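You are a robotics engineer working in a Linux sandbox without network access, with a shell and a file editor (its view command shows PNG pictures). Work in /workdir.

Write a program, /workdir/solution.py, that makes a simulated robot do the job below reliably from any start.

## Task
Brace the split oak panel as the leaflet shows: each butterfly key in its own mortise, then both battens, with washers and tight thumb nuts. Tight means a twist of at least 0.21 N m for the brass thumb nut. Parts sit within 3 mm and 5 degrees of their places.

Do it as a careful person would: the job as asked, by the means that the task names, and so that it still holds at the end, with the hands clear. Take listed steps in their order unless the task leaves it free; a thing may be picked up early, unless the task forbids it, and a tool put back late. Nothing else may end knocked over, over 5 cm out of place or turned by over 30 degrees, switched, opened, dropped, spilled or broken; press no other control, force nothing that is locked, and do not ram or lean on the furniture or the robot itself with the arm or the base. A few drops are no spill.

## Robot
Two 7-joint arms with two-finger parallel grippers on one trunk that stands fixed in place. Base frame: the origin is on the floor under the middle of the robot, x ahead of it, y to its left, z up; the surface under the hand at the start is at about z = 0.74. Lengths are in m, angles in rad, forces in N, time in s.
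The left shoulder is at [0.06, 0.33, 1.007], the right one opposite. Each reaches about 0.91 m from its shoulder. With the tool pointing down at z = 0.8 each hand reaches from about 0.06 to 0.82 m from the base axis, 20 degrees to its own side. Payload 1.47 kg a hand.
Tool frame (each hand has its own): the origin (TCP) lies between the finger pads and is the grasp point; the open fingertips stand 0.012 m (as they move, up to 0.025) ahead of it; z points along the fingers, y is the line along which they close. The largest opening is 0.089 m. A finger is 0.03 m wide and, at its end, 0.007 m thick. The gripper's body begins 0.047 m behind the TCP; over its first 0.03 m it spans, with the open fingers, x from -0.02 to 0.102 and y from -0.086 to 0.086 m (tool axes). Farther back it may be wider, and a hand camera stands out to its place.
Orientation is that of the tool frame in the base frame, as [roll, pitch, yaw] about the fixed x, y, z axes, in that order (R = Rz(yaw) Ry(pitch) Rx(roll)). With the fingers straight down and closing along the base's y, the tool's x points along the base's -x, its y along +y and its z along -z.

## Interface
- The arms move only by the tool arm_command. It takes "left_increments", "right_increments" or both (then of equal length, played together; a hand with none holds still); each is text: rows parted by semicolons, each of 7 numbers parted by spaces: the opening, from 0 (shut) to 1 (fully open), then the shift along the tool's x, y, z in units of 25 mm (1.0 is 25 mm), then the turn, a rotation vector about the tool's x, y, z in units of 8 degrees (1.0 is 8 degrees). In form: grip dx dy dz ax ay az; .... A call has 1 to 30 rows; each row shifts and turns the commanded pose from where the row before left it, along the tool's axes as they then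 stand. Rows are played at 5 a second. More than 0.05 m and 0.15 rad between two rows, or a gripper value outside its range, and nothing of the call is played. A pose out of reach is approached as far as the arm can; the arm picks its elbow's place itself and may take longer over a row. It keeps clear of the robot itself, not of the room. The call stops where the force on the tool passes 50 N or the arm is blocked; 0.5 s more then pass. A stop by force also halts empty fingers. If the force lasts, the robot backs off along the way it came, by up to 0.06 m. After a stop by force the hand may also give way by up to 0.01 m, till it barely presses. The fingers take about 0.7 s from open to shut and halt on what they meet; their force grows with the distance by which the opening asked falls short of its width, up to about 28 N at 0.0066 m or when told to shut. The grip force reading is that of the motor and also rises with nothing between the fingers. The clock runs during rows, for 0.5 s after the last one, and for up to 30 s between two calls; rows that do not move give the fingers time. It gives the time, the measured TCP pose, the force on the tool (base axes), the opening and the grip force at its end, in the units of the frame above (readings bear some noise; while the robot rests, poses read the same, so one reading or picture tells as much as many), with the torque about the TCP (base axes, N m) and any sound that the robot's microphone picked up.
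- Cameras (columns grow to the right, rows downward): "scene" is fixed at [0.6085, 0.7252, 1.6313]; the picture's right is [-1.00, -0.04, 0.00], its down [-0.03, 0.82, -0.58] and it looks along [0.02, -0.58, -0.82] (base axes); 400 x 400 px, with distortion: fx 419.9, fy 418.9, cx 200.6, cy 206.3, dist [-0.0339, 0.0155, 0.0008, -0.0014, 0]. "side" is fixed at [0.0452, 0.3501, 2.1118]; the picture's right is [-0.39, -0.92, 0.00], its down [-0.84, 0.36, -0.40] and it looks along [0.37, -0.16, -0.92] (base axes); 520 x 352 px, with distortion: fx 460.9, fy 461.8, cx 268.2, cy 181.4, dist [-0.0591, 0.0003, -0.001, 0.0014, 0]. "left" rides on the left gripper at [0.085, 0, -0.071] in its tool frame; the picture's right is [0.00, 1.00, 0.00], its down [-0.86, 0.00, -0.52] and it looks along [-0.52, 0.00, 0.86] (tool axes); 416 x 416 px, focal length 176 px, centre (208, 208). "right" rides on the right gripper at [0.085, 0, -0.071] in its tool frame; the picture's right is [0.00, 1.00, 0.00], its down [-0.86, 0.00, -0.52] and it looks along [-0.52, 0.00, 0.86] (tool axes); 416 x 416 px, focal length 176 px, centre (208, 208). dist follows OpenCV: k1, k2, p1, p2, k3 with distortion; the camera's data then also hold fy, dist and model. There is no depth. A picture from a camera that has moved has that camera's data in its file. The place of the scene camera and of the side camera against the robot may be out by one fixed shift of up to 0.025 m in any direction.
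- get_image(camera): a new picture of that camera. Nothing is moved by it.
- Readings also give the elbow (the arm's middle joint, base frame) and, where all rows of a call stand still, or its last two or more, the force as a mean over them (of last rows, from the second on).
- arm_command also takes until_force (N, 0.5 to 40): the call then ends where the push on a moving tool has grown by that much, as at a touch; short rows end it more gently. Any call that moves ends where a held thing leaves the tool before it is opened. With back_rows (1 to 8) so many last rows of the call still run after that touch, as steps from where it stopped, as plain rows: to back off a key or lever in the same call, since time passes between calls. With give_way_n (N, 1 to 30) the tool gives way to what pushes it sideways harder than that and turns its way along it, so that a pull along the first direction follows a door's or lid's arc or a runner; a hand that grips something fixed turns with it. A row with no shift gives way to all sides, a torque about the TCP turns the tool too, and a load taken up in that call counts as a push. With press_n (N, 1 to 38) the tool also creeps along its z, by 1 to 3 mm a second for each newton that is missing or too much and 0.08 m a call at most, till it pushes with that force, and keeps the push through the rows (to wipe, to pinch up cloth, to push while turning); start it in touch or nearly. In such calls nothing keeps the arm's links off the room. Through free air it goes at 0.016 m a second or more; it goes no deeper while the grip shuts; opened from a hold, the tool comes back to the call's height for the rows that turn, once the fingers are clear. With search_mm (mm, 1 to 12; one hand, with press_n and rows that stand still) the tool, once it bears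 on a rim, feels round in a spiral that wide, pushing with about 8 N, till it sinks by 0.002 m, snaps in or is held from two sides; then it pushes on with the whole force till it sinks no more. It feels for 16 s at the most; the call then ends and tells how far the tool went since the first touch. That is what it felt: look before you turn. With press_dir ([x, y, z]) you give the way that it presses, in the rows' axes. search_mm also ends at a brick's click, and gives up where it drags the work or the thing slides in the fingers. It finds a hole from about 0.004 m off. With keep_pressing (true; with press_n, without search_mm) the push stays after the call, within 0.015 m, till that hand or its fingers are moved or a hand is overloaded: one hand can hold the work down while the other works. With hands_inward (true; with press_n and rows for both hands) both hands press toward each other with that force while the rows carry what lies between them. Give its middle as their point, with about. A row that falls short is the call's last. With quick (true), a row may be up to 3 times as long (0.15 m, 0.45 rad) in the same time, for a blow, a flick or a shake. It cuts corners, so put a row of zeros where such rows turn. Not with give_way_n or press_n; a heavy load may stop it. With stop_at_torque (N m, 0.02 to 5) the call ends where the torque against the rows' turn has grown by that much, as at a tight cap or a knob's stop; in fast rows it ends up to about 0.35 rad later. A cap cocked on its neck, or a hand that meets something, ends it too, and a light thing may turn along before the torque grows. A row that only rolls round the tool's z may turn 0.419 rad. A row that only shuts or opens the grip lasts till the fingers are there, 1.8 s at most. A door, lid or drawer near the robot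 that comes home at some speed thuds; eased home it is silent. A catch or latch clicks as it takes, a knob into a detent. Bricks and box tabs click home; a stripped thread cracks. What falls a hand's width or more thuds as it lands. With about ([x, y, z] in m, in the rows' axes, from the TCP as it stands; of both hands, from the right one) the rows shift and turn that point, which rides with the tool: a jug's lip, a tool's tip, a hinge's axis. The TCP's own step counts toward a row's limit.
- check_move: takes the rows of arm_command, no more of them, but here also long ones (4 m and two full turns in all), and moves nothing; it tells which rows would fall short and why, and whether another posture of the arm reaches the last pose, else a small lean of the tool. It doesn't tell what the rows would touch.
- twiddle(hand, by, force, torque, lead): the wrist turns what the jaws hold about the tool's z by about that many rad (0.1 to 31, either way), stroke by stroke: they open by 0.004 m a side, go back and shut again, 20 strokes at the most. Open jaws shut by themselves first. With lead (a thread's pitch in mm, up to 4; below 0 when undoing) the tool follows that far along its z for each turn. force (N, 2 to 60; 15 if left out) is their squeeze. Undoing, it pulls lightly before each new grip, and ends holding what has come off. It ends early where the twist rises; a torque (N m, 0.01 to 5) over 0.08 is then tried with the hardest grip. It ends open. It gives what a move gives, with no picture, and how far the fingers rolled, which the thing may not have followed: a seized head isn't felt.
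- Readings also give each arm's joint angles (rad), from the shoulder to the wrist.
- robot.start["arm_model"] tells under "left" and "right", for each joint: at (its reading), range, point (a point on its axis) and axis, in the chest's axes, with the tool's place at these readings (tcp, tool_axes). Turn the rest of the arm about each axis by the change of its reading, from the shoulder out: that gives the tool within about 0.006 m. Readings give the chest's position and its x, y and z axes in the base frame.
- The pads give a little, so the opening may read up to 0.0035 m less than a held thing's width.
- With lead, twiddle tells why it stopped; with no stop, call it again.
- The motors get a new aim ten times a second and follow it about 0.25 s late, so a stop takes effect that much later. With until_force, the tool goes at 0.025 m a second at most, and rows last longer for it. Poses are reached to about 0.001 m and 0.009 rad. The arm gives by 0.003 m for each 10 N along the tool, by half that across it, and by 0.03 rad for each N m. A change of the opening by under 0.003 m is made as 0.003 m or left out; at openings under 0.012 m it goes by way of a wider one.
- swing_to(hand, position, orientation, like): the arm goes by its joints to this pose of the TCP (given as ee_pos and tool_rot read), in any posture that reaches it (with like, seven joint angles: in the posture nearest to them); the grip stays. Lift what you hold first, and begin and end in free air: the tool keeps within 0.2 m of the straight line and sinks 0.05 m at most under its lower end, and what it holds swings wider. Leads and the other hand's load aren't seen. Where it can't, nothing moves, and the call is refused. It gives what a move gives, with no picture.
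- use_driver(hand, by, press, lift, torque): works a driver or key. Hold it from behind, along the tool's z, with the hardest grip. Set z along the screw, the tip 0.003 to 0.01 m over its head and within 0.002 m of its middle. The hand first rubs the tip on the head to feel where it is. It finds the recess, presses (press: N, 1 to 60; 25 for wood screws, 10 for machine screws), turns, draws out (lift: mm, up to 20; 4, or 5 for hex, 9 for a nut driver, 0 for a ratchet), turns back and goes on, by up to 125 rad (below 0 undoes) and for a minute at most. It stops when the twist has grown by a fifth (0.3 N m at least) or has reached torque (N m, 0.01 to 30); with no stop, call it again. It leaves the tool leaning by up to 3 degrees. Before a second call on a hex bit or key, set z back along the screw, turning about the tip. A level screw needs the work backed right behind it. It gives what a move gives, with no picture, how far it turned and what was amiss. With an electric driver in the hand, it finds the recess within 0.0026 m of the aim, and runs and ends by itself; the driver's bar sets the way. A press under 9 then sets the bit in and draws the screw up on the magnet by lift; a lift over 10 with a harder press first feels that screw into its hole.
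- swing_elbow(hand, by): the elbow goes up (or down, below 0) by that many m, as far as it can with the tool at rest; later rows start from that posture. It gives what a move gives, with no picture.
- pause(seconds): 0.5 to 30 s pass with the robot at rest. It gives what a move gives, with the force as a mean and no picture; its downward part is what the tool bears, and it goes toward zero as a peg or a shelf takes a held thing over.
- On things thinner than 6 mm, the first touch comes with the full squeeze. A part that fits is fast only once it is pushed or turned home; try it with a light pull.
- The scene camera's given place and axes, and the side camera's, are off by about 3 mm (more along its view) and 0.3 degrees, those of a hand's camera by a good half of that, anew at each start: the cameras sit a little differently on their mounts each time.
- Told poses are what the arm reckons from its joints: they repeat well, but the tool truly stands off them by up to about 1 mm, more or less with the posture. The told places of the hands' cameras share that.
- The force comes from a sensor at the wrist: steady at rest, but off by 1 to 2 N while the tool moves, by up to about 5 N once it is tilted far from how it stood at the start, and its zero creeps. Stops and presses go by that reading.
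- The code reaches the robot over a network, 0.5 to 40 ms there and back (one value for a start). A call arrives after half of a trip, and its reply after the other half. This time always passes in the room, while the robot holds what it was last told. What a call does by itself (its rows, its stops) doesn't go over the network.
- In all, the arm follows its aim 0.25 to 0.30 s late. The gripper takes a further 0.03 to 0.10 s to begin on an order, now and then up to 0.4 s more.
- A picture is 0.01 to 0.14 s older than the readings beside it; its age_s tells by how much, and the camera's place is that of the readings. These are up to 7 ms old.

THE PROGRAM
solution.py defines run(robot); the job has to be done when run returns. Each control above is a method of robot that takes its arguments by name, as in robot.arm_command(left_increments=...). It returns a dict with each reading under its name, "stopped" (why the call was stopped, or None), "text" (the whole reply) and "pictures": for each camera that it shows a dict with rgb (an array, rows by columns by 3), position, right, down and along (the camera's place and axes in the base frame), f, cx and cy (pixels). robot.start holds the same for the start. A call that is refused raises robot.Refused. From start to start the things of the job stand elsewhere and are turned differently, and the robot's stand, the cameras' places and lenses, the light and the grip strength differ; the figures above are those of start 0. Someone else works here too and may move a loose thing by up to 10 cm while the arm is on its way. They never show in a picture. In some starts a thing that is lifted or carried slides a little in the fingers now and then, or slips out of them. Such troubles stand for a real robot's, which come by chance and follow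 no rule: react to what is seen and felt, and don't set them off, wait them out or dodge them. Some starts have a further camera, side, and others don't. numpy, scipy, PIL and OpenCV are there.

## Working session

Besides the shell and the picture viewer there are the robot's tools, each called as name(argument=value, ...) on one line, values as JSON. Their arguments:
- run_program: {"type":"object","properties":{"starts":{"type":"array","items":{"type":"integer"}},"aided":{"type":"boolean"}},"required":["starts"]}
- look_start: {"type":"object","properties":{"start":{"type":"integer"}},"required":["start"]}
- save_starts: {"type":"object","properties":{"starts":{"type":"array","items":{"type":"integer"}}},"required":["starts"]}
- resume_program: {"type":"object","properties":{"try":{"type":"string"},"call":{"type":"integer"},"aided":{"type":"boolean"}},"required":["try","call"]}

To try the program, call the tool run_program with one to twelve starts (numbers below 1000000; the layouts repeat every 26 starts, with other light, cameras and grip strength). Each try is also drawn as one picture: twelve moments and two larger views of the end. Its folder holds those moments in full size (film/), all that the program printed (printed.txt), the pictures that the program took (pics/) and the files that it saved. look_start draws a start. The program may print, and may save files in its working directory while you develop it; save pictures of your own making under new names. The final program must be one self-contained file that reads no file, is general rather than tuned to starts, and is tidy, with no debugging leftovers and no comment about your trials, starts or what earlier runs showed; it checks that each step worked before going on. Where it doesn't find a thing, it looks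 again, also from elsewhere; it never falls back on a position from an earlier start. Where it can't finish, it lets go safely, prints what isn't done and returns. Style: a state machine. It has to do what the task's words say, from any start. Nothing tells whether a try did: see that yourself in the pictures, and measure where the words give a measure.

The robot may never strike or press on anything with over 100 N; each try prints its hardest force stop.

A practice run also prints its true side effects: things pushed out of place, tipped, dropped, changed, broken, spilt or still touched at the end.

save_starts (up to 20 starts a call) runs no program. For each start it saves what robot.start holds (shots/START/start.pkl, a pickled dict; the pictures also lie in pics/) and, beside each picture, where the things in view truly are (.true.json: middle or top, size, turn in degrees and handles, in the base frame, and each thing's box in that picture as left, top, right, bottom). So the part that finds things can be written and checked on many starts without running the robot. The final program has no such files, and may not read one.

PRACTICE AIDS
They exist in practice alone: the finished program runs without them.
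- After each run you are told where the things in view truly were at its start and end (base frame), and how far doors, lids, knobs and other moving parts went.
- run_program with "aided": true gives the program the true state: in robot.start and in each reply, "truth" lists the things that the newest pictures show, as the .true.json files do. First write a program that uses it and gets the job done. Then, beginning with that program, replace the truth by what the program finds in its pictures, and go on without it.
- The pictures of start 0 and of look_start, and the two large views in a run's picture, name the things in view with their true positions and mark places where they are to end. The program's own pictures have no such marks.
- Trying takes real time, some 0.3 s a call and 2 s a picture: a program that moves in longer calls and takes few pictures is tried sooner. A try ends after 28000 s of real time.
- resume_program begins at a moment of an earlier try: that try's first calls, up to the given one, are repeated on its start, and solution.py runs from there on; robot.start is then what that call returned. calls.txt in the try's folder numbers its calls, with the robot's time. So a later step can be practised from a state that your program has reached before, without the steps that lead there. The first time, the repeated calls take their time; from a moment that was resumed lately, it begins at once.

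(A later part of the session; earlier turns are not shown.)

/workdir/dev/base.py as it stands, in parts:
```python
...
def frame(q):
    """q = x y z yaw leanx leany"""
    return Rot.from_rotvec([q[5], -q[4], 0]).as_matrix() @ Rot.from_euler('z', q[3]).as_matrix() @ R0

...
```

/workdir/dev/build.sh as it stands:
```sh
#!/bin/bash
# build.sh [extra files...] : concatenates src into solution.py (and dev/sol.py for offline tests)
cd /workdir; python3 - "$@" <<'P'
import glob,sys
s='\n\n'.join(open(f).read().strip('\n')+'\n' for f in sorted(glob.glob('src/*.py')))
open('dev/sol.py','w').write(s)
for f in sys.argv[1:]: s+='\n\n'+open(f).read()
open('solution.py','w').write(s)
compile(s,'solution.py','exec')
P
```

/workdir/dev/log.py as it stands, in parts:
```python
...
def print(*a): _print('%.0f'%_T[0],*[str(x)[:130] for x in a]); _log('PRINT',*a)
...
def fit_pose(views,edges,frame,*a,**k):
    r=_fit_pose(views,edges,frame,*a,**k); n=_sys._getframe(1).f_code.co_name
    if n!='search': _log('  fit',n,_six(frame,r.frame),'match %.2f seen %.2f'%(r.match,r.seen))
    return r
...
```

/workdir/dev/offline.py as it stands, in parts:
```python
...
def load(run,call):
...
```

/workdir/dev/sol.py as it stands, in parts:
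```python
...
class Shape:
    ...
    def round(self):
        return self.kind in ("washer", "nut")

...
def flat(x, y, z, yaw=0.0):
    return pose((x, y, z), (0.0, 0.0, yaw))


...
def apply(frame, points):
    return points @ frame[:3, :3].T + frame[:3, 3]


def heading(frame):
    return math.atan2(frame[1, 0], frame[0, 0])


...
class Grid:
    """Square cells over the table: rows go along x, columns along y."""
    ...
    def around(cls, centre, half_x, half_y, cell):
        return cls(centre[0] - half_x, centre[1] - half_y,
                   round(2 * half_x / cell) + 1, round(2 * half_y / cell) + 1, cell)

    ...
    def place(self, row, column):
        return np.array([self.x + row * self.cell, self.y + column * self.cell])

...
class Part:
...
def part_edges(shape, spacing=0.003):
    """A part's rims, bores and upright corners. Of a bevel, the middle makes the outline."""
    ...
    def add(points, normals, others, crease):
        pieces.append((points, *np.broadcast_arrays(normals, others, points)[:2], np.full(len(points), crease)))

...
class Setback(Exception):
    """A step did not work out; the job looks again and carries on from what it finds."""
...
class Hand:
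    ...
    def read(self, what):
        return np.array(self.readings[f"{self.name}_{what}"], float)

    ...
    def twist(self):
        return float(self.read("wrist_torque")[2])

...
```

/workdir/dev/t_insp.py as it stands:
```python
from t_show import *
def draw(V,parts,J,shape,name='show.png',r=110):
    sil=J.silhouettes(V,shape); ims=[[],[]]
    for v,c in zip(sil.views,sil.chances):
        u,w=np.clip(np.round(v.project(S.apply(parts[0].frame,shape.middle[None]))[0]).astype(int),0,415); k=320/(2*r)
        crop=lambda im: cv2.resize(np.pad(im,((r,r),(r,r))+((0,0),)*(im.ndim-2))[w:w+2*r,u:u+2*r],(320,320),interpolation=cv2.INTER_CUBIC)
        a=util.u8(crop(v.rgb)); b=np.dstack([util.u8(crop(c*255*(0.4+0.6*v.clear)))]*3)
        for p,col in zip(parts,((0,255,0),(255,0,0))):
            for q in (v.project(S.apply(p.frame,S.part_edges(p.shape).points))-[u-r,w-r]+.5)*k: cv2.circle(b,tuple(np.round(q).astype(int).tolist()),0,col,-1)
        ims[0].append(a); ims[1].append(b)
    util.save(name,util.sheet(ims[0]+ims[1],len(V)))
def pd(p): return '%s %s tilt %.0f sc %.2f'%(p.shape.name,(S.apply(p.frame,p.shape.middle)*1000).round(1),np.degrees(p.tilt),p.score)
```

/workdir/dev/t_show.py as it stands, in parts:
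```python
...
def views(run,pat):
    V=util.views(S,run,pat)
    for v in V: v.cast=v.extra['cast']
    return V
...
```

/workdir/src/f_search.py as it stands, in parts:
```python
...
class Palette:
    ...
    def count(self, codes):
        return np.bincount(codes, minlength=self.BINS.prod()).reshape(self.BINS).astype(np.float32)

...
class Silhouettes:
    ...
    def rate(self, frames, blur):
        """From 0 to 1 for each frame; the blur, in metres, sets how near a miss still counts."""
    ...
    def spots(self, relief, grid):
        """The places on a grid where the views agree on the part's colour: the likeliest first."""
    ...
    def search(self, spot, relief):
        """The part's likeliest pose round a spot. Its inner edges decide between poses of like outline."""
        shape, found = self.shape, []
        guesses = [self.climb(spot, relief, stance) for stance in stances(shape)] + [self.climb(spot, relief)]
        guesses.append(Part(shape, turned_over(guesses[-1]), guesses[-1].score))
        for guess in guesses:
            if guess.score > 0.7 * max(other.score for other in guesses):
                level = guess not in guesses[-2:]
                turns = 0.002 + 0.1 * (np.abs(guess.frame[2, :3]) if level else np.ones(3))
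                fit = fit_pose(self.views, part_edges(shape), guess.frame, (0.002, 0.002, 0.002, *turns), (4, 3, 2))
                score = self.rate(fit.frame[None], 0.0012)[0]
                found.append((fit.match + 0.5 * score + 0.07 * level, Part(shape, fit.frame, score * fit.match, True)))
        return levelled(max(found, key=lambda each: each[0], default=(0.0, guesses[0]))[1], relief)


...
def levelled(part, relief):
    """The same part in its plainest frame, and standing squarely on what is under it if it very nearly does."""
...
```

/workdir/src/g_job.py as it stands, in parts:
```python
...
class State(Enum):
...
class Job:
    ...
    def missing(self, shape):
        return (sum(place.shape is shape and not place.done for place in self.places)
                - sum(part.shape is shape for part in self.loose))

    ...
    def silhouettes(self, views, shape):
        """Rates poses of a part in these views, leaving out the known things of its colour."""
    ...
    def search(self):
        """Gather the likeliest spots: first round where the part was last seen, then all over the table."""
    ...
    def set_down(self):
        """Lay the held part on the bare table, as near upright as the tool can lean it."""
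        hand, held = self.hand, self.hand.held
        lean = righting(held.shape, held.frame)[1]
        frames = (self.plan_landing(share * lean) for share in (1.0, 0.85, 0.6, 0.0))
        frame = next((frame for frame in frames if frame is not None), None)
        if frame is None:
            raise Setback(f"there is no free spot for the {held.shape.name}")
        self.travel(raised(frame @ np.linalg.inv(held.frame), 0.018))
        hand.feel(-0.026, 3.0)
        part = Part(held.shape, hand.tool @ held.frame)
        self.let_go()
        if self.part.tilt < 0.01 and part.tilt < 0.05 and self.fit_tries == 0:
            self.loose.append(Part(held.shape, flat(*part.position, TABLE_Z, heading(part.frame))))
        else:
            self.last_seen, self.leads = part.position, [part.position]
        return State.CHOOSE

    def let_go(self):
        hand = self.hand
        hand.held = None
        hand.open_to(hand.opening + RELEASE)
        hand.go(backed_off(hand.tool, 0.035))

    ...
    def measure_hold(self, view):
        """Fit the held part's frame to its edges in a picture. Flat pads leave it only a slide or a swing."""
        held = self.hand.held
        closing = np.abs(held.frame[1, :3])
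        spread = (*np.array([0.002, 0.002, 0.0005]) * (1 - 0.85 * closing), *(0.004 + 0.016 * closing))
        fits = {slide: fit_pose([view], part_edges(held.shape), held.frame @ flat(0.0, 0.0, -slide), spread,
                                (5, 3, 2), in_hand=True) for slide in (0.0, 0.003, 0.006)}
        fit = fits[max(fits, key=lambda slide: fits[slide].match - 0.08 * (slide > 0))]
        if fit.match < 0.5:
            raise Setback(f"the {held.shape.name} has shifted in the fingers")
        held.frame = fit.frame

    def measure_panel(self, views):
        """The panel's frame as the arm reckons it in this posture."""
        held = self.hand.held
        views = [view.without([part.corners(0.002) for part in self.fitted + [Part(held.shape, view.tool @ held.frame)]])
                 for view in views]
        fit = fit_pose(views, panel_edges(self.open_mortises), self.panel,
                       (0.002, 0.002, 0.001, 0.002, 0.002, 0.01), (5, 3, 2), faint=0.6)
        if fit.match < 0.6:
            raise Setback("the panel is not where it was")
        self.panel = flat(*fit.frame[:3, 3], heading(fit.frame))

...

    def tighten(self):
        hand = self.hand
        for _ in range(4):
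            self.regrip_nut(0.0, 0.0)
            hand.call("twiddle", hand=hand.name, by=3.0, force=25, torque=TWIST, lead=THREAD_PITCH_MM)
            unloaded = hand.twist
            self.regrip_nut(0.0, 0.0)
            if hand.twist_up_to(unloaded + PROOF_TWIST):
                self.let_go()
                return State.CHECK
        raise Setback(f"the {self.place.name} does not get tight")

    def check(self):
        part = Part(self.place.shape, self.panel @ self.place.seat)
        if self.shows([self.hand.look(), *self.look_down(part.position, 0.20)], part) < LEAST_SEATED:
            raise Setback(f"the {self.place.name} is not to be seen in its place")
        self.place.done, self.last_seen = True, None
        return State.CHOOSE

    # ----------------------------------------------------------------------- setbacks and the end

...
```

View /workdir/v/show.png

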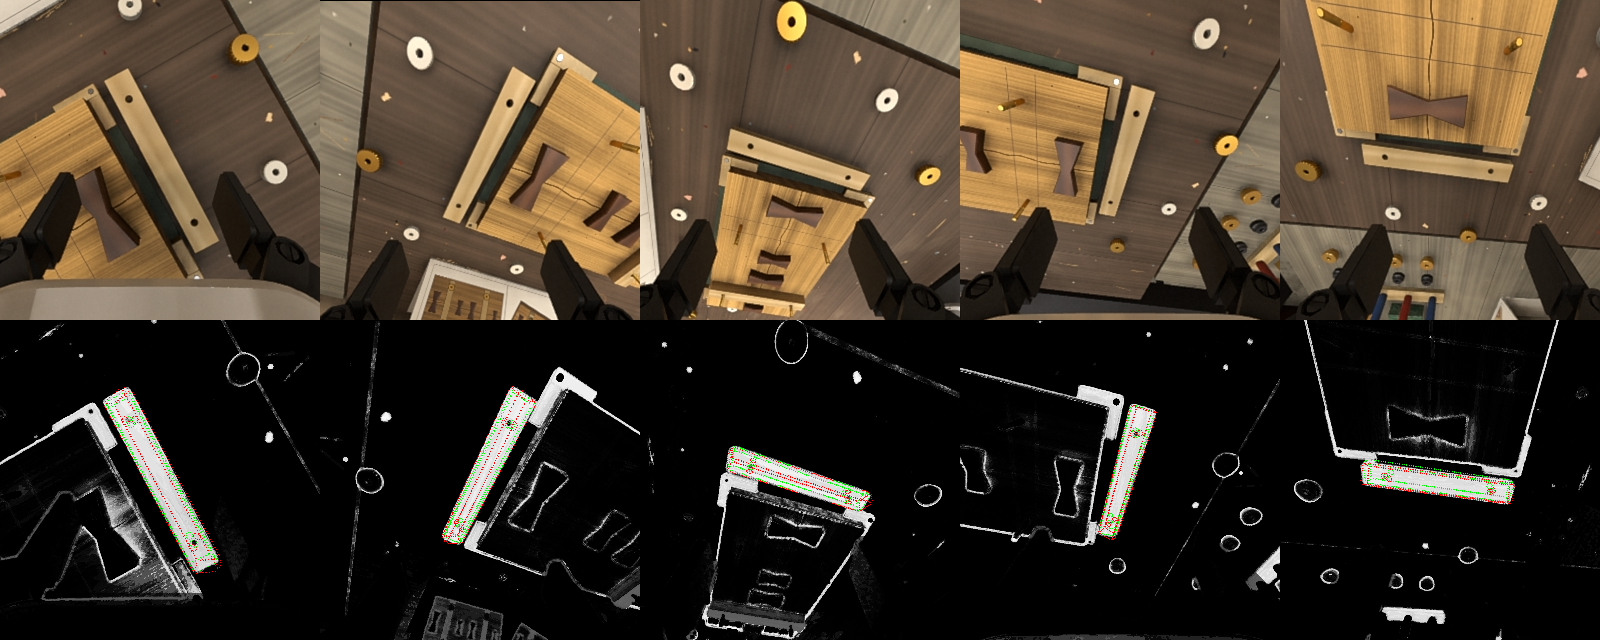

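```bash
cd /workdir; grep -h "  panel" runs/019_*/log.txt | awk '{print $NF}' | tr '\n' ' '; echo; python3 - <<'E'
def sub(f,a,b,n=1):
    s=open(f).read(); assert s.count(a)>=1,(f,a); open(f,'w').write(s.replace(a,b,n))
f='src/g_job.py'
sub(f,'''        fit = fits[max(fits, key=lambda slide: fits[slide].match - 0.08 * (slide > 0))]
''','''
        def merit(slide):       # a slide looks much like a shift to one side, of which there can be but little
            shift = np.linalg.inv(held.frame) @ fits[slide].frame[:, 3]
            return fits[slide].match - 0.2 * (slide > 0) - 0.15 * (math.hypot(*shift[:2]) / 0.002) ** 2

        fit = fits[max(fits, key=merit)]
''')
sub(f,'self.panel = flat(*fit.frame[:3, 3], heading(fit.frame))','self.panel = flat(*fit.frame[:2, 3], self.panel[2, 3], heading(fit.frame))')
sub(f,'''                self.let_go()
                return State.CHECK
        raise Setback(f"the {self.place.name} does not get tight")''','''                self.place.done, self.last_seen = True, None
                self.let_go()
                return State.CHOOSE
        raise Setback(f"the {self.place.name} does not get tight")''')
sub(f,'''    def tighten(self):
''','''    def tighten(self):
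        """Tighten the nut, and prove by the wrist's reading that it sits on its stud and stands the twist."""
''')
sub('src/f_search.py','''            if guess.score > 0.7 * max(other.score for other in guesses):
                level = guess not in guesses[-2:]
                turns = 0.002 + 0.1 * (np.abs(guess.frame[2, :3]) if level else np.ones(3))
                fit = fit_pose(self.views, part_edges(shape), guess.frame, (0.002, 0.002, 0.002, *turns), (4, 3, 2))
                score = self.rate(fit.frame[None], 0.0012)[0]
                found.append((fit.match + 0.5 * score + 0.07 * level, Part(shape, fit.frame, score * fit.match, True)))
        return levelled(max(found, key=lambda each: each[0], default=(0.0, guesses[0]))[1], relief)''','''            level = guess not in guesses[-2:]
            turns = 0.002 + 0.1 * (np.abs(guess.frame[2, :3]) if level else np.ones(3))
            fit = fit_pose(self.views, part_edges(shape), guess.frame, (0.002, 0.002, 0.002, *turns), (4, 3, 2))
            score = self.rate(fit.frame[None], 0.0012)[0]
            found.append((fit.match + 0.5 * score + 0.07 * level, Part(shape, fit.frame, score * fit.match, True)))
        return levelled(max(found, key=lambda each: each[0])[1], relief)''')
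E
dev/build.sh dev/log.py
cat > dev/t_regress.py <<'E'
# re-runs the close inspection on saved pictures; caches candidates
from t_insp import *
import re,os,multiprocessing as mp
def cases(run):
    L=open(f'/workdir/runs/{run}/log.txt').read().split('\n'); out=[]; lead=None; dump=None
    for i,l in enumerate(L):
        m=re.search(r'#(\d+) CHOOSE',l)
        if m: dump=int(m.group(1))
        m=re.search(r'leads \[\[(\S+), (\S+?)\]',l)
        if m: lead=np.array(m.groups(),float)/1000
        if ' INSPECT ' in l:
            nums=[]; old=[]
            for l2 in L[i+1:]:
                if re.search(r'#\d+ [A-Z_]+ (left|right)',l2): break
                m=re.search(r'look (\d+) inspectD',l2)
                if m: nums.append(int(m.group(1)))
                m=re.search(r'found (.*?) \[(.*?)\] tilt (\S+) yaw \S+ sc (\S+)',l2)
                if m: old.append((float(m.group(4)),m.group(1),m.group(3)))
            if len(nums)>1: out.append((run,dump,lead,nums,max(old,default=None),l.split()[0]))
    return out
def work(c):
    run,dump,lead,nums,old,t=c; J=load(run,dump); V=[views(run,'%03d_*'%n)[0] for n in nums]
    sought=next((p.shape for p in J.next_places if J.missing(p.shape)>0),None)
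    if sought is None: return None
    relief=J.relief(); half=.025+sought.length/4; sil=J.silhouettes(V,sought)
    found=[sil.search(n,relief) for n in sil.spots(relief,S.Grid.around(lead,half,half,.002))[:2]]
    p=max(found,key=lambda p:p.score,default=None)
    tr=[x for v in V for x in (v.truth or []) if sought.name.split()[-1] in x['name'] and (sought.kind!='key' or x['name'].startswith(sought.name[:-4]))]
    at=p.position if p else lead
    tr=min(tr,key=lambda x:np.linalg.norm(np.array(x['centre'][:2])-at),default=None)
    err=tr and p and np.linalg.norm(S.apply(p.frame,p.shape.middle)-tr['centre'])*1000
    return run,t,sought.name,p and (round(float(p.score),2),round(np.degrees(p.tilt))),'true tilt',tr and tr.get('tilt'),'err',err and round(float(err),1),'old',old and (old[0],old[2])
if __name__=='__main__':
    cv2.setNumThreads(1)
    C=[c for r in sys.argv[1:] for d in sorted(glob.glob(f'/workdir/runs/{r}*')) for c in cases(os.path.basename(d))]
    seen=set(); C=[c for c in C if (k:=(c[0],tuple((c[2]*100).round()))) not in seen and not seen.add(k)]
    with mp.Pool(2) as P:
        for r in P.imap(work,C):
            if r: print(*r,flush=True)
E
OMP_NUM_THREADS=1 timeout 570 python3 dev/t_regress.py 017 019 > /tmp/reg.txt 2>&1; wc -l /tmp/reg.txt; cut -c5- /tmp/reg.txt | sed -e 's/start//' -e 's/true tilt/T/' | cut -c1-100
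```

```text
769.3] 770.9] 769.9] ] 769.7] 770.9] 769.8] ] 770.1] ] 769.4] 769.1] 
61 /tmp/reg.txt
1 112.7 small key (0.66, 0) T 0 err 0.6 old (0.66, '0')
1 256.9 extra large key (0.44, 0) T 0 err 0.2 old (0.44, '0')
1 328.1 batten (0.44, 0) T 0 err 0.3 old (0.44, '0')
1 735.6 thumb nut (0.49, 56) T 50 err 0.6 old (0.5, '56')
1 783.5 thumb nut (0.64, 0) T 0 err 0.5 old (0.65, '0')
1 848.5 thumb nut (0.56, 0) T 0 err 0.4 old (0.55, '0')
1 900.3 thumb nut (0.53, 0) T 0 err 0.5 old (0.52, '0')
1 1088.8 thumb nut (0.58, 180) T 180 err 0.5 old (0.59, '180')
2 183.0 medium key (0.53, 90) T 90 err 0.4 old (0.52, '90')
2 222.9 medium key (0.54, 0) T None err None old None
2 260.1 medium key (0.61, 0) T None err None old (0.61, '0')
2 315.6 medium key (0.38, 0) T 180 err 2.0 old (0.37, '0')
2 371.7 medium key (0.39, 63) T 123 err 1.0 old (0.39, '63')
2 415.2 medium key (0.6, 0) T 180 err 1.4 old (0.6, '0')
2 498.5 small key (0.47, 90) T 90 err 0.4 old (0.47, '90')
2 544.6 small key (0.57, 0) T 180 err 0.0 old (0.58, '0')
2 758.5 washer (0.55, 0) T 180 err 0.4 old (0.55, '0')
4 112.6 small key (0.49, 0) T 0 err 0.8 old (0.49, '0')
4 189.6 large key (0.49, 0) T 0 err 0.7 old (0.49, '0')
4 258.1 medium key (0.51, 0) T 0 err 0.5 old (0.51, '0')
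4 377.4 extra large key (0.46, 0) T 0 err 0.8 old (0.46, '0')
4 521.0 washer (0.6, 0) T 0 err 0.8 old (0.6, '0')
4 883.8 thumb nut (0.45, 0) T 0 err 1.5 old (0.43, '0')
4 1244.8 thumb nut (0.14, 90) T None err None old (0.12, '90')
4 1275.5 thumb nut (0.21, 103) T None err None old (0.22, '103')
4 1331.9 thumb nut (0.47, 0) T None err None old (0.47, '180')
4 1384.9 thumb nut (0.58, 0) T 0 err 0.8 old (0.58, '0')
9 101.7 extra large key (0.68, 44) T 45 err 0.4 old (0.68, '44')
9 144.3 extra large key (0.57, 0) T 0 err 0.7 old (0.57, '0')
9 277.8 large key (0.41, 0) T 0 err 0.8 old (0.41, '0')
9 334.8 medium key (0.59, 0) T 0 err 0.7 old (0.59, '0')
9 412.2 medium key (0.43, 0) T 0 err 0.3 old (0.43, '0')
9 486.6 batten (0.41, 90) T 90 err 0.8 old (0.41, '90')
9 526.0 batten (0.53, 0) T None err None old (0.53, '0')
9 719.0 washer (0.54, 0) T 0 err 0.8 old (0.54, '0')
9 826.8 thumb nut (0.64, 180) T 180 err 0.3 old (0.63, '180')
9 935.4 thumb nut (0.65, 0) T 0 err 0.3 old (0.42, '19')
9 988.7 thumb nut (0.68, 0) T 0 err 0.3 old (0.66, '0')
26 1000.6 thumb nut (0.49, 90) T 90 err 5.1 old (0.51, '90')
26 1044.0 thumb nut (0.66, 0) T 0 err 0.4 old (0.64, '0')
29 138.4 medium key (0.4, 0) T 0 err 2.2 old (0.4, '0')
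29 301.9 small key (0.53, 90) T 90 err 1.2 old (0.53, '90')
29 351.4 small key (0.57, 0) T None err None old (0.57, '0')
29 1188.7 thumb nut (0.6, 0) T 0 err 0.6 old (0.57, '0')
32 306.1 batten (0.42, 0) T 0 err 0.8 old (0.31, '24')
32 345.4 batten (0.43, 0) T 0 err 0.9 old (0.23, '28')
32 365.1 batten None T 0 err None old None
32 388.0 batten (0.12, 90) T 0 err 328.6 old (0.12, '90')
32 451.1 batten (0.38, 0) T 0 err 0.7 old (0.34, '17')
32 498.3 batten (0.5, 0) T 0 err 1.1 old (0.5, '0')
33 726.9 thumb nut (0.67, 0) T 0 err 0.6 old (0.65, '0')
34 132.3 large key (0.14, 0) T 0 err 340.3 old (0.16, '78')
34 154.5 large key (0.49, 0) T 0 err 0.6 old (0.49, '0')
36 299.5 washer (0.62, 0) T 0 err 0.4 old (0.62, '0')
36 875.0 thumb nut (0.53, 0) T 0 err 0.8 old (0.55, '0')
37 200.6 medium key (0.69, 0) T 0 err 0.9 old (0.69, '0')
37 963.0 thumb nut (0.62, 0) T 0 err 0.2 old (0.57, '12')
37 1007.4 thumb nut (0.62, 0) T 0 err 0.3 old (0.64, '0')
41 309.2 washer (0.61, 0) T 0 err 0.4 old (0.61, '0')
41 382.7 washer (0.45, 90) T 90 err 0.9 old (0.45, '90')
41 445.5 washer (0.58, 0) T 180 err 0.3 old (0.57, '0')
```

```bash
cd /workdir && ls && wc -l src/*.py && ls dev bak && cat dev/build.sh && mkdir -p bak/src_020 && cp src/*.py bak/src_020/
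```

```text
bak
dev
pics
runs
shots
solution.py
src
start0
v
  201 src/a_head.py
  208 src/b_view.py
  108 src/c_panel.py
  141 src/d_parts.py
  222 src/e_hands.py
  350 src/f_plan.py
  186 src/f_search.py
  549 src/g_job.py
 1965 total
bak:
src_012
src_015
src_016
src_017
src_019

dev:
_resume.py
ba.py
base.py
build.sh
drops.py
e1.py
e2.py
e3.py
e4.py
e5.py
e6.py
lg
log.py
offline.py
resume.py
sol.py
t_chamfer.py
t_col.py
t_detect.py
t_drag.py
t_hold.py
t_hold2.py
t_hold3.py
t_hover.py
t_hunt.py
t_insp.py
t_joints.py
t_panel.py
t_plan.py
t_regress.py
t_show.py
t_slide.py
t_slide2.py
t_stuck.py
t_wide.py
t_x.py
t_z.py
util.py
x_dragtest.py
x_drop.py
x_inject.py
x_nut.py
#!/bin/bash
# build.sh [extra files...] : concatenates src into solution.py (and dev/sol.py for offline tests)
cd /workdir; python3 - "$@" <<'P'
import glob,sys
s='\n\n'.join(open(f).read().strip('\n')+'\n' for f in sorted(glob.glob('src/*.py')))
open('dev/sol.py','w').write(s)
for f in sys.argv[1:]: s+='\n\n'+open(f).read()
open('solution.py','w').write(s)
compile(s,'solution.py','exec')
P
```

```bash
cd /workdir && cat src/a_head.py src/b_view.py src/c_panel.py
```

```text
"""Brace the split oak panel: butterfly keys, battens, washers, thumb nuts.

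Lengths are in metres and angles in radians. A pose is a 4 x 4 matrix. A part's own frame has
its origin in the middle of the part's underside, z up and x along its length.
"""
import copy
import math
from dataclasses import dataclass, replace
from enum import Enum, auto
from functools import cached_property, lru_cache
from itertools import islice, product

import cv2
import numpy as np
from scipy.ndimage import gaussian_filter
from scipy.spatial.transform import Rotation

# --------------------------------------------------------------------------- the kit

TABLE_Z = 0.74
PANEL_SIZE = (0.200, 0.340)         # across and along the split
PANEL_HEIGHT = 0.030                # its top over the table
CRADLE_MARGIN = 0.013               # the mat and the corner blocks round the panel
MAT_HEIGHT, BLOCK_HEIGHT, BLOCK_LENGTH = 0.004, 0.015, 0.047
STUD_HEIGHT = 0.038
STUD_X, STUD_Y = 0.068, 0.085
MORTISE_DEPTH = 0.009
MORTISE_PLAY = np.array([0.0010, 0.0013, 0.0010])
NUT_LEAD_IN = 0.006                 # a nut slides this far down its stud before the thread takes
THREAD_PITCH_MM = 1.0
TIGHT = 0.21                        # N m
LEAFLET_WIDTH, LEAFLET_DEPTH, LEAFLET_HEIGHT = 0.418, 0.20, 0.27
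LEAFLET_LEAN = 0.152                # its ridge stands this far behind its front edge


@dataclass(frozen=True)
class Shape:
    name: str
    kind: str
    length: float
    width: float
    height: float
    bevel: float
    waist: float = 0.0
    bore: float = 0.0
    collar: float = 0.0             # the height of the narrow neck under a nut's head

    @property
    def round(self):
        return self.kind in ("washer", "nut")

    @property
    def middle(self):
        return np.array([0.0, 0.0, self.height / 2])


KEYS = (Shape("extra large key", "key", 0.075, 0.0305, 0.022, 0.0012, waist=0.0128),
        Shape("medium key", "key", 0.053, 0.0240, 0.022, 0.0012, waist=0.0106),
        Shape("large key", "key", 0.064, 0.0273, 0.022, 0.0012, waist=0.0117),
        Shape("small key", "key", 0.042, 0.0207, 0.022, 0.0012, waist=0.0091))
MORTISE_Y = dict(zip(KEYS, (-0.138, -0.030, 0.028, 0.138)))
BATTEN = Shape("batten", "batten", 0.190, 0.026, 0.018, 0.0008, bore=0.0075)
WASHER = Shape("washer", "washer", 0.024, 0.024, 0.008, 0.0006, bore=0.007)
NUT = Shape("thumb nut", "nut", 0.028, 0.028, 0.016, 0.0010, bore=0.006, collar=0.0045)
COLLAR_WIDTH = 0.0185


# --------------------------------------------------------------------------- geometry

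UP = np.array([0.0, 0.0, 1.0])


def pose(position=(0.0, 0.0, 0.0), turn=(0.0, 0.0, 0.0)):
    result = np.eye(4)
    result[:3, :3] = cv2.Rodrigues(np.array(turn, float))[0]
    result[:3, 3] = position
    return result


def flat(x, y, z, yaw=0.0):
    return pose((x, y, z), (0.0, 0.0, yaw))


def raised(frame, by):
    return flat(0.0, 0.0, by) @ frame


def apply(frame, points):
    return points @ frame[:3, :3].T + frame[:3, 3]


def heading(frame):
    return math.atan2(frame[1, 0], frame[0, 0])


def wrap(angle, period=2 * math.pi):
    return (angle + period / 2) % period - period / 2


def unit(vectors):
    return vectors / (np.linalg.norm(vectors, axis=-1, keepdims=True) + 1e-12)


def angle_between(a, b):
    return math.atan2(np.linalg.norm(np.cross(a, b)), np.dot(a, b))


def distance(a, b):
    """How far apart two points are as seen from above."""
    return math.hypot(a[0] - b[0], a[1] - b[1])


def ramp(values, low, high):
    return np.clip((values - low) / (high - low), 0.0, 1.0)


def at_height(points, z):
    return np.column_stack([points, np.full(len(points), z)])


def rectangle(length, width):
    return np.array([[-1, -1], [1, -1], [1, 1], [-1, 1]]) * [length / 2, width / 2]


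def bow_tie(length, width, waist):
    return np.array([[-length, -width], [0, -waist], [length, -width],
                     [length, width], [0, waist], [-length, width]]) / 2


def circle(diameter, corners=32):
    angles = np.arange(corners) * 2 * math.pi / corners
    return np.column_stack([np.cos(angles), np.sin(angles)]) * diameter / 2


def outline(shape):
    """The part's outline from above, counter-clockwise."""
    if shape.round:
        return circle(shape.length)
    if shape.kind == "key":
        return bow_tie(shape.length, shape.width, shape.waist)
    return rectangle(shape.length, shape.width)


def bores(shape):
    """The middles of the part's holes."""
    return {"key": [], "batten": [(-STUD_X, 0.0), (STUD_X, 0.0)]}.get(shape.kind, [(0.0, 0.0)])


def mortise(key):
    return bow_tie(*(np.array([key.length, key.width, key.waist]) + MORTISE_PLAY)) + [0.0, MORTISE_Y[key]]


def along_edges(polygon, z, spacing, margin=0.0):
    """Points on a polygon's sides, and the side's outward normal at each."""
    points, normals = [], []
    for a, b in zip(polygon, np.roll(polygon, -1, axis=0)):
        length = np.linalg.norm(b - a)
        count = max(1, round((length - 2 * margin) / spacing))
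        shares = (margin + (np.arange(count) + 0.5) / count * (length - 2 * margin)) / length
        points.append(a + shares[:, None] * (b - a))
        normals.append(np.tile([b[1] - a[1], a[0] - b[0]], (count, 1)) / length)
    return at_height(np.concatenate(points), z), at_height(np.concatenate(normals), 0.0)


def box_corners(x, y, z):
    return np.array([[a, b, c] for a in x for b in y for c in z])


# --------------------------------------------------------------------------- the robot's build

SHOULDER = {"left": np.array([0.06, 0.33, 1.007]), "right": np.array([0.06, -0.33, 1.007])}
SIDE = {"left": 1, "right": -1}
WRIST_BACK, WRIST_OFFSET = 0.247, 0.076     # the wrist's centre behind the TCP and beside its axis
WRIST_NEAREST, WRIST_REACH = 0.21, 0.632    # from the shoulder, short of a folded and of a stretched arm
MAX_OPENING = 0.089
FINGER_HALF_WIDTH = 0.0155


def fingertip(opening):
    """How far the fingertips stand ahead of the TCP: they swing on 55 mm links."""
    sine = (opening / 2 - 0.0085) / 0.055
    return 0.0254 - 0.055 * (1 - math.sqrt(1 - sine * sine))


def finger_blocks(opening):
    """Convex pieces of both fingers and their links, as corner points in the tool frame."""
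    tip, inner = fingertip(opening), opening / 2
    width = (-FINGER_HALF_WIDTH, FINGER_HALF_WIDTH)
    blocks = []
    for side in (-1, 1):
        def section(y0, y1, z):
            return box_corners(width, (side * y0, side * y1), (z,))
        blocks.append(np.vstack([section(inner, inner + 0.007, tip), section(inner, inner + 0.008, tip - 0.017)]))
        blocks.append(np.vstack([section(inner, inner + 0.012, tip - 0.017), section(inner, inner + 0.018, tip - 0.045)]))
        blocks.append(np.vstack([section(inner, inner + 0.018, tip - 0.045), section(inner, inner + 0.044, tip - 0.070)]))
    return blocks


BODY_BLOCKS = [box_corners((-0.028, 0.035), (-0.046, 0.046), (-0.047, -0.085)),     # palm
               box_corners((-0.060, 0.045), (-0.050, 0.050), (-0.085, -0.300)),     # wrist
               box_corners((0.060, 0.115), (-0.022, 0.022), (-0.047, -0.100))]      # camera
# --------------------------------------------------------------------------- pictures

CAMERA_MOUNT = np.array([[0.0, -0.8558, -0.5173, 0.085],      # a hand camera in its tool frame
                         [1.0, 0.0, 0.0, 0.0],
                         [0.0, -0.5173, 0.8558, -0.071],
                         [0.0, 0.0, 0.0, 1.0]])
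GRIPPER_BODY_ROW = 340      # below this row a hand camera sees only its own gripper
TINTS = np.array([[1 / 3, 1, 0.5], [1 / 3, -1, 0.5], [1 / 3, 0, -1]], np.float32)  # light, red, yellow


class View:
    """A picture from a hand camera, with the tool's pose at that moment."""

    def __init__(self, picture, tool, opening, mount=CAMERA_MOUNT, cast=0.0):
        self.rgb = np.asarray(picture["rgb"], np.float32)
        self.focal = picture["f"]
        self.centre = np.array([picture["cx"], picture["cy"]]) - 0.5
        self.tool, self.opening, self.mount = tool, opening, mount
        self.cast = cast        # the tint that the oak has in this camera
        self.tint = np.log(cv2.GaussianBlur(self.rgb, (0, 0), 0.6) + 6.0) @ TINTS
        self.clear = np.zeros(self.rgb.shape[:2], np.uint8)
        self.clear[2:GRIPPER_BODY_ROW, 2:-2] = 1
        for block in finger_blocks(opening):
            self.hide(apply(tool, block))

    @property
    def camera(self):
        return self.tool @ self.mount

    @cached_property
    def ground(self):
        """The prevailing tint round each pixel. Hidden pixels go alternately high and low, so they cancel."""
        scale, offset = np.float32([40, 250, 120]), np.float32([0, 100, 90])
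        code = np.clip(self.tint * scale + offset, 1, 254).astype(np.uint8)
        rows, columns = np.nonzero(self.clear == 0)
        code[rows, columns] = ((rows + columns) % 2 * 255)[:, None]
        return (cv2.medianBlur(code, 81) + np.float32(0.5) - offset) / scale

    def project(self, points, camera=None):
        camera = self.camera if camera is None else camera
        local = (points - camera[:3, 3]) @ camera[:3, :3]
        return self.centre + self.focal * local[..., :2] / np.maximum(local[..., 2:], 1e-3)

    def hide(self, points):
        """Rule out the pixels covered by a convex thing with these corners."""
        pixels = np.clip(self.project(points), -3000, 3000)
        cv2.fillConvexPoly(self.clear, cv2.convexHull(np.round(pixels).astype(np.int32)), 0)

    def without(self, bodies):
        """The same view with these convex things ruled out."""
        other = copy.copy(self)
        other.clear = self.clear.copy()
        other.__dict__.pop("ground", None)
        for corners in bodies:
            other.hide(corners)
        return other

    def sample(self, image, pixels, method=cv2.INTER_LINEAR):
        pixels = np.clip(pixels, -9, 9999).astype(np.float32)
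        return cv2.remap(image, pixels.reshape(len(pixels), -1, 2), None, method).reshape(
            pixels.shape[:-1] + image.shape[2:])

    def sees(self, points):
        return self.sample(self.clear, self.project(points), cv2.INTER_NEAREST) > 0

    def from_above(self, image, grid, z):
        """An image laid on the level plane z, cell by cell, and which of the cells are in view."""
        pixels = self.project(grid.points(z))
        return self.sample(image, pixels), self.sample(self.clear, pixels, cv2.INTER_NEAREST) > 0


@dataclass(frozen=True)
class Grid:
    """Square cells over the table: rows go along x, columns along y."""
    x: float
    y: float
    rows: int
    columns: int
    cell: float

    @classmethod
    def around(cls, centre, half_x, half_y, cell):
        return cls(centre[0] - half_x, centre[1] - half_y,
                   round(2 * half_x / cell) + 1, round(2 * half_y / cell) + 1, cell)

    def points(self, z):
        x, y = np.meshgrid(self.x + self.cell * np.arange(self.rows),
                           self.y + self.cell * np.arange(self.columns), indexing="ij")
        return np.stack([x, y, np.full_like(x, z)], axis=-1)

    def place(self, row, column):
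        return np.array([self.x + row * self.cell, self.y + column * self.cell])

    def index(self, points):
        return (points[..., :2] - [self.x, self.y]) / self.cell

    def values(self, image, points):
        rows, columns = np.moveaxis(np.round(self.index(points)).astype(int), -1, 0)
        return image[np.clip(rows, 0, self.rows - 1), np.clip(columns, 0, self.columns - 1)]

    def paint(self, polygons, value=1.0, image=None):
        image = np.zeros((self.rows, self.columns), np.float32) if image is None else image
        for polygon in polygons:
            corners = np.round(self.index(polygon)[:, ::-1] * 16).astype(np.int32)
            cv2.fillPoly(image, [corners], float(value), shift=4)
        return image


def turned(polygon, yaw):
    return polygon @ flat(0, 0, 0, yaw)[:2, :2].T


# --------------------------------------------------------------------------- fitting edges

@dataclass
class Edges:
    """Short pieces of a thing's edges in its own frame, each with the normals of the two faces that meet in it."""
    points: np.ndarray
    normals: np.ndarray
    others: np.ndarray
    spacing: float
    creases: np.ndarray = None      # of a solid: whether a piece shows between two faces in view, or as an outline
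                                    # without these, every piece shows, and its normal points from light to dark


def find_edges(view, edges, frame, reach):
    """Look across each edge piece, `reach` pixels each way, for the sharpest change of colour.

    Returns the pixels found, the edge normals in the picture and how sharp each change is.
    """
    points = apply(frame, edges.points)
    normals, others = edges.normals @ frame[:3, :3].T, edges.others @ frame[:3, :3].T
    tangents = unit(np.cross(others, normals))
    middle = view.project(points)
    along = view.project(points + tangents * edges.spacing / 2) - middle
    across = unit(along[:, ::-1] * [1, -1])
    across *= np.sign(np.sum(across * (view.project(points + normals * 1e-3) - middle), axis=1))[:, None]
    step, lag = 0.25, 4
    offsets = np.arange(-reach - step * (lag + 1), reach + step * (lag + 1.5), step)
    pixels = (middle[:, None, None] + offsets[:, None, None] * across[:, None, None]
              + np.linspace(-0.8, 0.8, 5)[:, None] * along[:, None, None])
    profile = np.sqrt(np.maximum(view.sample(view.rgb, pixels, cv2.INTER_CUBIC).mean(axis=2), 1.0))
    change = profile[:, :-2 * lag] - profile[:, 2 * lag:]
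    if edges.creases is None:
        sharpness = change @ [0.8, 0.6, -0.2]
    else:
        grey = change.mean(axis=2, keepdims=True)
        sharpness = np.sqrt(3 * grey[..., 0] ** 2 + 6 * np.sum((change - grey) ** 2, axis=2))
    offsets = offsets[lag:-lag]
    best = np.argmax(sharpness[:, 1:-1] * (1 - 0.3 * (offsets[1:-1] / reach) ** 2), axis=1) + 1
    before, peak, after = (sharpness[np.arange(len(best)), best + k] for k in (-1, 0, 1))
    bend = np.minimum(before - 2 * peak + after, -1e-6)
    found = offsets[best] + step * np.clip((before - after) / (2 * bend), -1, 1)
    usable = view.sample(view.clear, middle[:, None] + np.array([-2.0, 0.0, 2.0])[:, None] * across[:, None],
                         cv2.INTER_NEAREST).all(axis=1)
    if edges.creases is not None:
        sight = unit(view.camera[:3, 3] - points)
        usable &= sum(np.sum(sight * faces, axis=1) > 0.12 for faces in (normals, others)) == 1 + edges.creases
        usable &= np.abs(np.sum(sight * tangents, axis=1)) < 0.9
    return middle + found[:, None] * across, across, np.where(usable, np.maximum(peak, 1e-3), 0.0)


def solve(residuals, values, spread, rounds=4):
    """Robust Gauss-Newton. `residuals` gives pixel errors and their weights; `spread` holds values near 0."""
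    for _ in range(rounds):
        errors, weights = residuals(values)
        slopes = np.column_stack([(residuals(values + 1e-5 * axis)[0] - errors) / 1e-5
                                  for axis in np.eye(len(values))])
        scale = max(0.4, 1.5 * np.median(np.abs(errors[weights > 0]))) if np.any(weights > 0) else 1.0
        weights = weights / (1 + (errors / scale) ** 2) ** 2 / scale ** 2
        values = values - np.linalg.solve(slopes.T @ (slopes * weights[:, None]) + np.diag(spread ** -2.0),
                                          slopes.T @ (weights * errors) + values / spread ** 2)
    return values


def edge_weights(sharpness, faint):
    return np.where(sharpness > faint, np.minimum(sharpness / (4 * faint), 1.0), 0.0)


@dataclass
class Fit:
    frame: np.ndarray
    match: float        # the share of the edges in view that lie where the fit puts them
    seen: float         # the share of the edges that is in view


def fit_pose(views, edges, frame, spread, reaches, faint=0.25, in_hand=False):
    """Move `frame`, within `spread` (shifts and turns in its own axes), till its edges meet the pictures'.

    The frame of a thing `in_hand` is given in the tool's frame.
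    """
    def frames(v):
        return [(view.tool if in_hand else np.eye(4)) @ frame @ pose(v[:3], v[3:]) for view in views]

    def residuals(v):
        return np.concatenate([np.sum((view.project(apply(there, edges.points)) - pixels) * across, axis=1)
                               for view, there, (pixels, across, _) in zip(views, frames(v), found)]), weights

    values = np.zeros(6)
    for turn, reach in enumerate((*reaches, 3.0)):
        found = [find_edges(view, edges, there, reach) for view, there in zip(views, frames(values))]
        sharpness = np.concatenate([each[2] for each in found])
        weights = edge_weights(sharpness, faint)
        if turn < len(reaches):
            values = solve(residuals, values, np.array(spread, float))
    good = (np.abs(residuals(values)[0]) < 1.0) & (sharpness > faint)
    return Fit(frame @ pose(values[:3], values[3:]), good.sum() / max(np.sum(sharpness > 0), 1),
               float(np.mean(sharpness > 0)))
# --------------------------------------------------------------------------- the panel

def panel_edges(open_mortises):
    """The panel's rim and its empty mortises, in a frame on the middle of its top."""
    points, normals = along_edges(rectangle(*PANEL_SIZE), 0.0, 0.006, margin=0.045)
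    for key in open_mortises:
        more, outward = along_edges(mortise(key), 0.0, 0.005, margin=0.002)
        points, normals = np.vstack([points, more]), np.vstack([normals, -outward])
    return Edges(points, normals, np.tile(UP, (len(points), 1)), 0.005)


def studs(panel):
    """A level frame on the top of each stud."""
    return [panel @ flat(sx * STUD_X, sy * STUD_Y, STUD_HEIGHT) for sy in (-1, 1) for sx in (1, -1)]


def find_panel(view):
    """Search a picture for the oak board with its four mortises; its frame, or None."""
    grid = Grid.around((0.60, 0.10), 0.50, 0.70, 0.004)
    z = TABLE_Z + PANEL_HEIGHT
    warmth, seen = view.from_above(view.rgb[..., 0] - view.rgb[..., 2], grid, z)
    low, high = np.percentile(warmth[seen], [40, 98])
    oak = np.where(seen, np.clip((warmth - (low + high) / 2) / (high - low) * 4, -1, 1), 0).astype(np.float32)
    patch = Grid.around((0, 0), 0.24, 0.24, grid.cell)
    guesses = []
    for yaw in np.radians(np.arange(-90, 90, 3)):
        template = patch.paint([turned(rectangle(*np.add(PANEL_SIZE, 0.07)), yaw)], -1.0)
        patch.paint([turned(rectangle(*PANEL_SIZE), yaw)], 1.0, template)
        patch.paint([turned(mortise(key), yaw) for key in KEYS], -1.0, template)
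        _, score, _, (column, row) = cv2.minMaxLoc(cv2.filter2D(oak, -1, template, borderType=cv2.BORDER_CONSTANT))
        guesses.append((score, yaw, *grid.place(row, column)))
    _, yaw, x, y = max(guesses)
    fits = [fit_pose([view], panel_edges(KEYS), flat(x, y, z, yaw + turn), (0.01, 0.01, 0.003, 0.004, 0.004, 0.05),
                     (6, 4, 2.5), faint=0.6) for turn in (0.0, math.pi)]
    best = max(fits, key=lambda fit: fit.match)
    if best.match < 0.8 or best.seen < 0.5:
        return None
    return flat(*best.frame[:3, 3], heading(best.frame))


def calibrate(views, panel, open_mortises):
    """Fit the camera's true mount and the panel's frame to pictures taken at different wrist angles."""
    edges = panel_edges(open_mortises)
    spread = np.array([0.003] * 3 + [0.006] * 3 + [0.01, 0.01, 0.003, 0.05, 1.0])
    values = np.zeros(11)      # the mount's error, the panel's shift and turn, and how far edges look displaced

    def unpack(v):
        return CAMERA_MOUNT @ pose(v[:3], v[3:6]), panel @ flat(*v[6:10])

    for reach in (7, 4, 2.5):
        mount, frame = unpack(values)
        for view in views:
            view.mount = mount
        found = [find_edges(view, edges, frame, reach) for view in views]
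        weights = np.concatenate([edge_weights(sharpness, 0.6) for _, _, sharpness in found])

        def residuals(v):
            mount, frame = unpack(v)
            points = apply(frame, edges.points)
            return np.concatenate([np.sum((view.project(points, view.tool @ mount) - pixels) * across, axis=1)
                                   for view, (pixels, across, _) in zip(views, found)]) + v[10], weights

        values = solve(residuals, values, spread)
    errors = np.abs(residuals(values)[0][weights > 0])
    if len(errors) < 150 or np.median(errors) > 0.6:
        return None
    return unpack(values)


def oak_tint(views, panel):
    points = apply(panel, Grid.around((0, 0), 0.09, 0.16, 0.005).points(0.0).reshape(-1, 3))
    return np.median(np.vstack([view.sample(view.tint, view.project(points))[view.sees(points)] for view in views]),
                     axis=0)


def panel_corners(panel, margin=0.0):
    rim = rectangle(*np.add(PANEL_SIZE, 2 * margin))
    return apply(panel, np.vstack([at_height(rim, 0.0), at_height(rim, -PANEL_HEIGHT)]))


# --------------------------------------------------------------------------- the leaflet

def leaflet_corners(leaflet):
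    """The leaflet stands like a tent; its frame lies mid-way along its front edge, x pointing into it."""
    width = (-LEAFLET_WIDTH / 2, LEAFLET_WIDTH / 2)
    return apply(leaflet, np.vstack([box_corners((0.0, LEAFLET_DEPTH), width, (0.0,)),
                                     box_corners((LEAFLET_LEAN,), width, (LEAFLET_HEIGHT,))]))


def find_leaflet(views, panel):
    """Search for the long white edge where the leaflet meets the table; its frame, or None."""
    grid = Grid.around(panel[:2, 3], 0.5, 0.5, 0.003)
    total, count = 0.0, 0.01
    for view in views:
        light, seen = view.from_above(view.rgb[..., 2], grid, TABLE_Z)
        white = ramp(light / np.percentile(light[seen], 30), 1.8, 2.6)
        total, count = total + np.where(seen, 2 * white - 1, 0), count + seen
    white = (total / count).astype(np.float32)
    patch = Grid.around((0, 0), 0.27, 0.27, grid.cell)
    guesses = []
    for yaw in np.radians(np.arange(-30, 31)):
        front = patch.paint([turned(rectangle(0.03, LEAFLET_WIDTH + 0.08), yaw)])
        paper = patch.paint([turned(rectangle(0.015, LEAFLET_WIDTH) + [0.0075, 0.0], yaw)])
        template = paper / paper.sum() - front * (1 - paper) / np.sum(front * (1 - paper))
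        _, score, _, (column, row) = cv2.minMaxLoc(cv2.filter2D(white, -1, template, borderType=cv2.BORDER_CONSTANT))
        guesses.append((score, yaw, *grid.place(row, column)))
    score, yaw, x, y = max(guesses)
    return flat(x, y, TABLE_Z, yaw) @ flat(-grid.cell, 0.0, 0.0) if score > 1.0 else None
```

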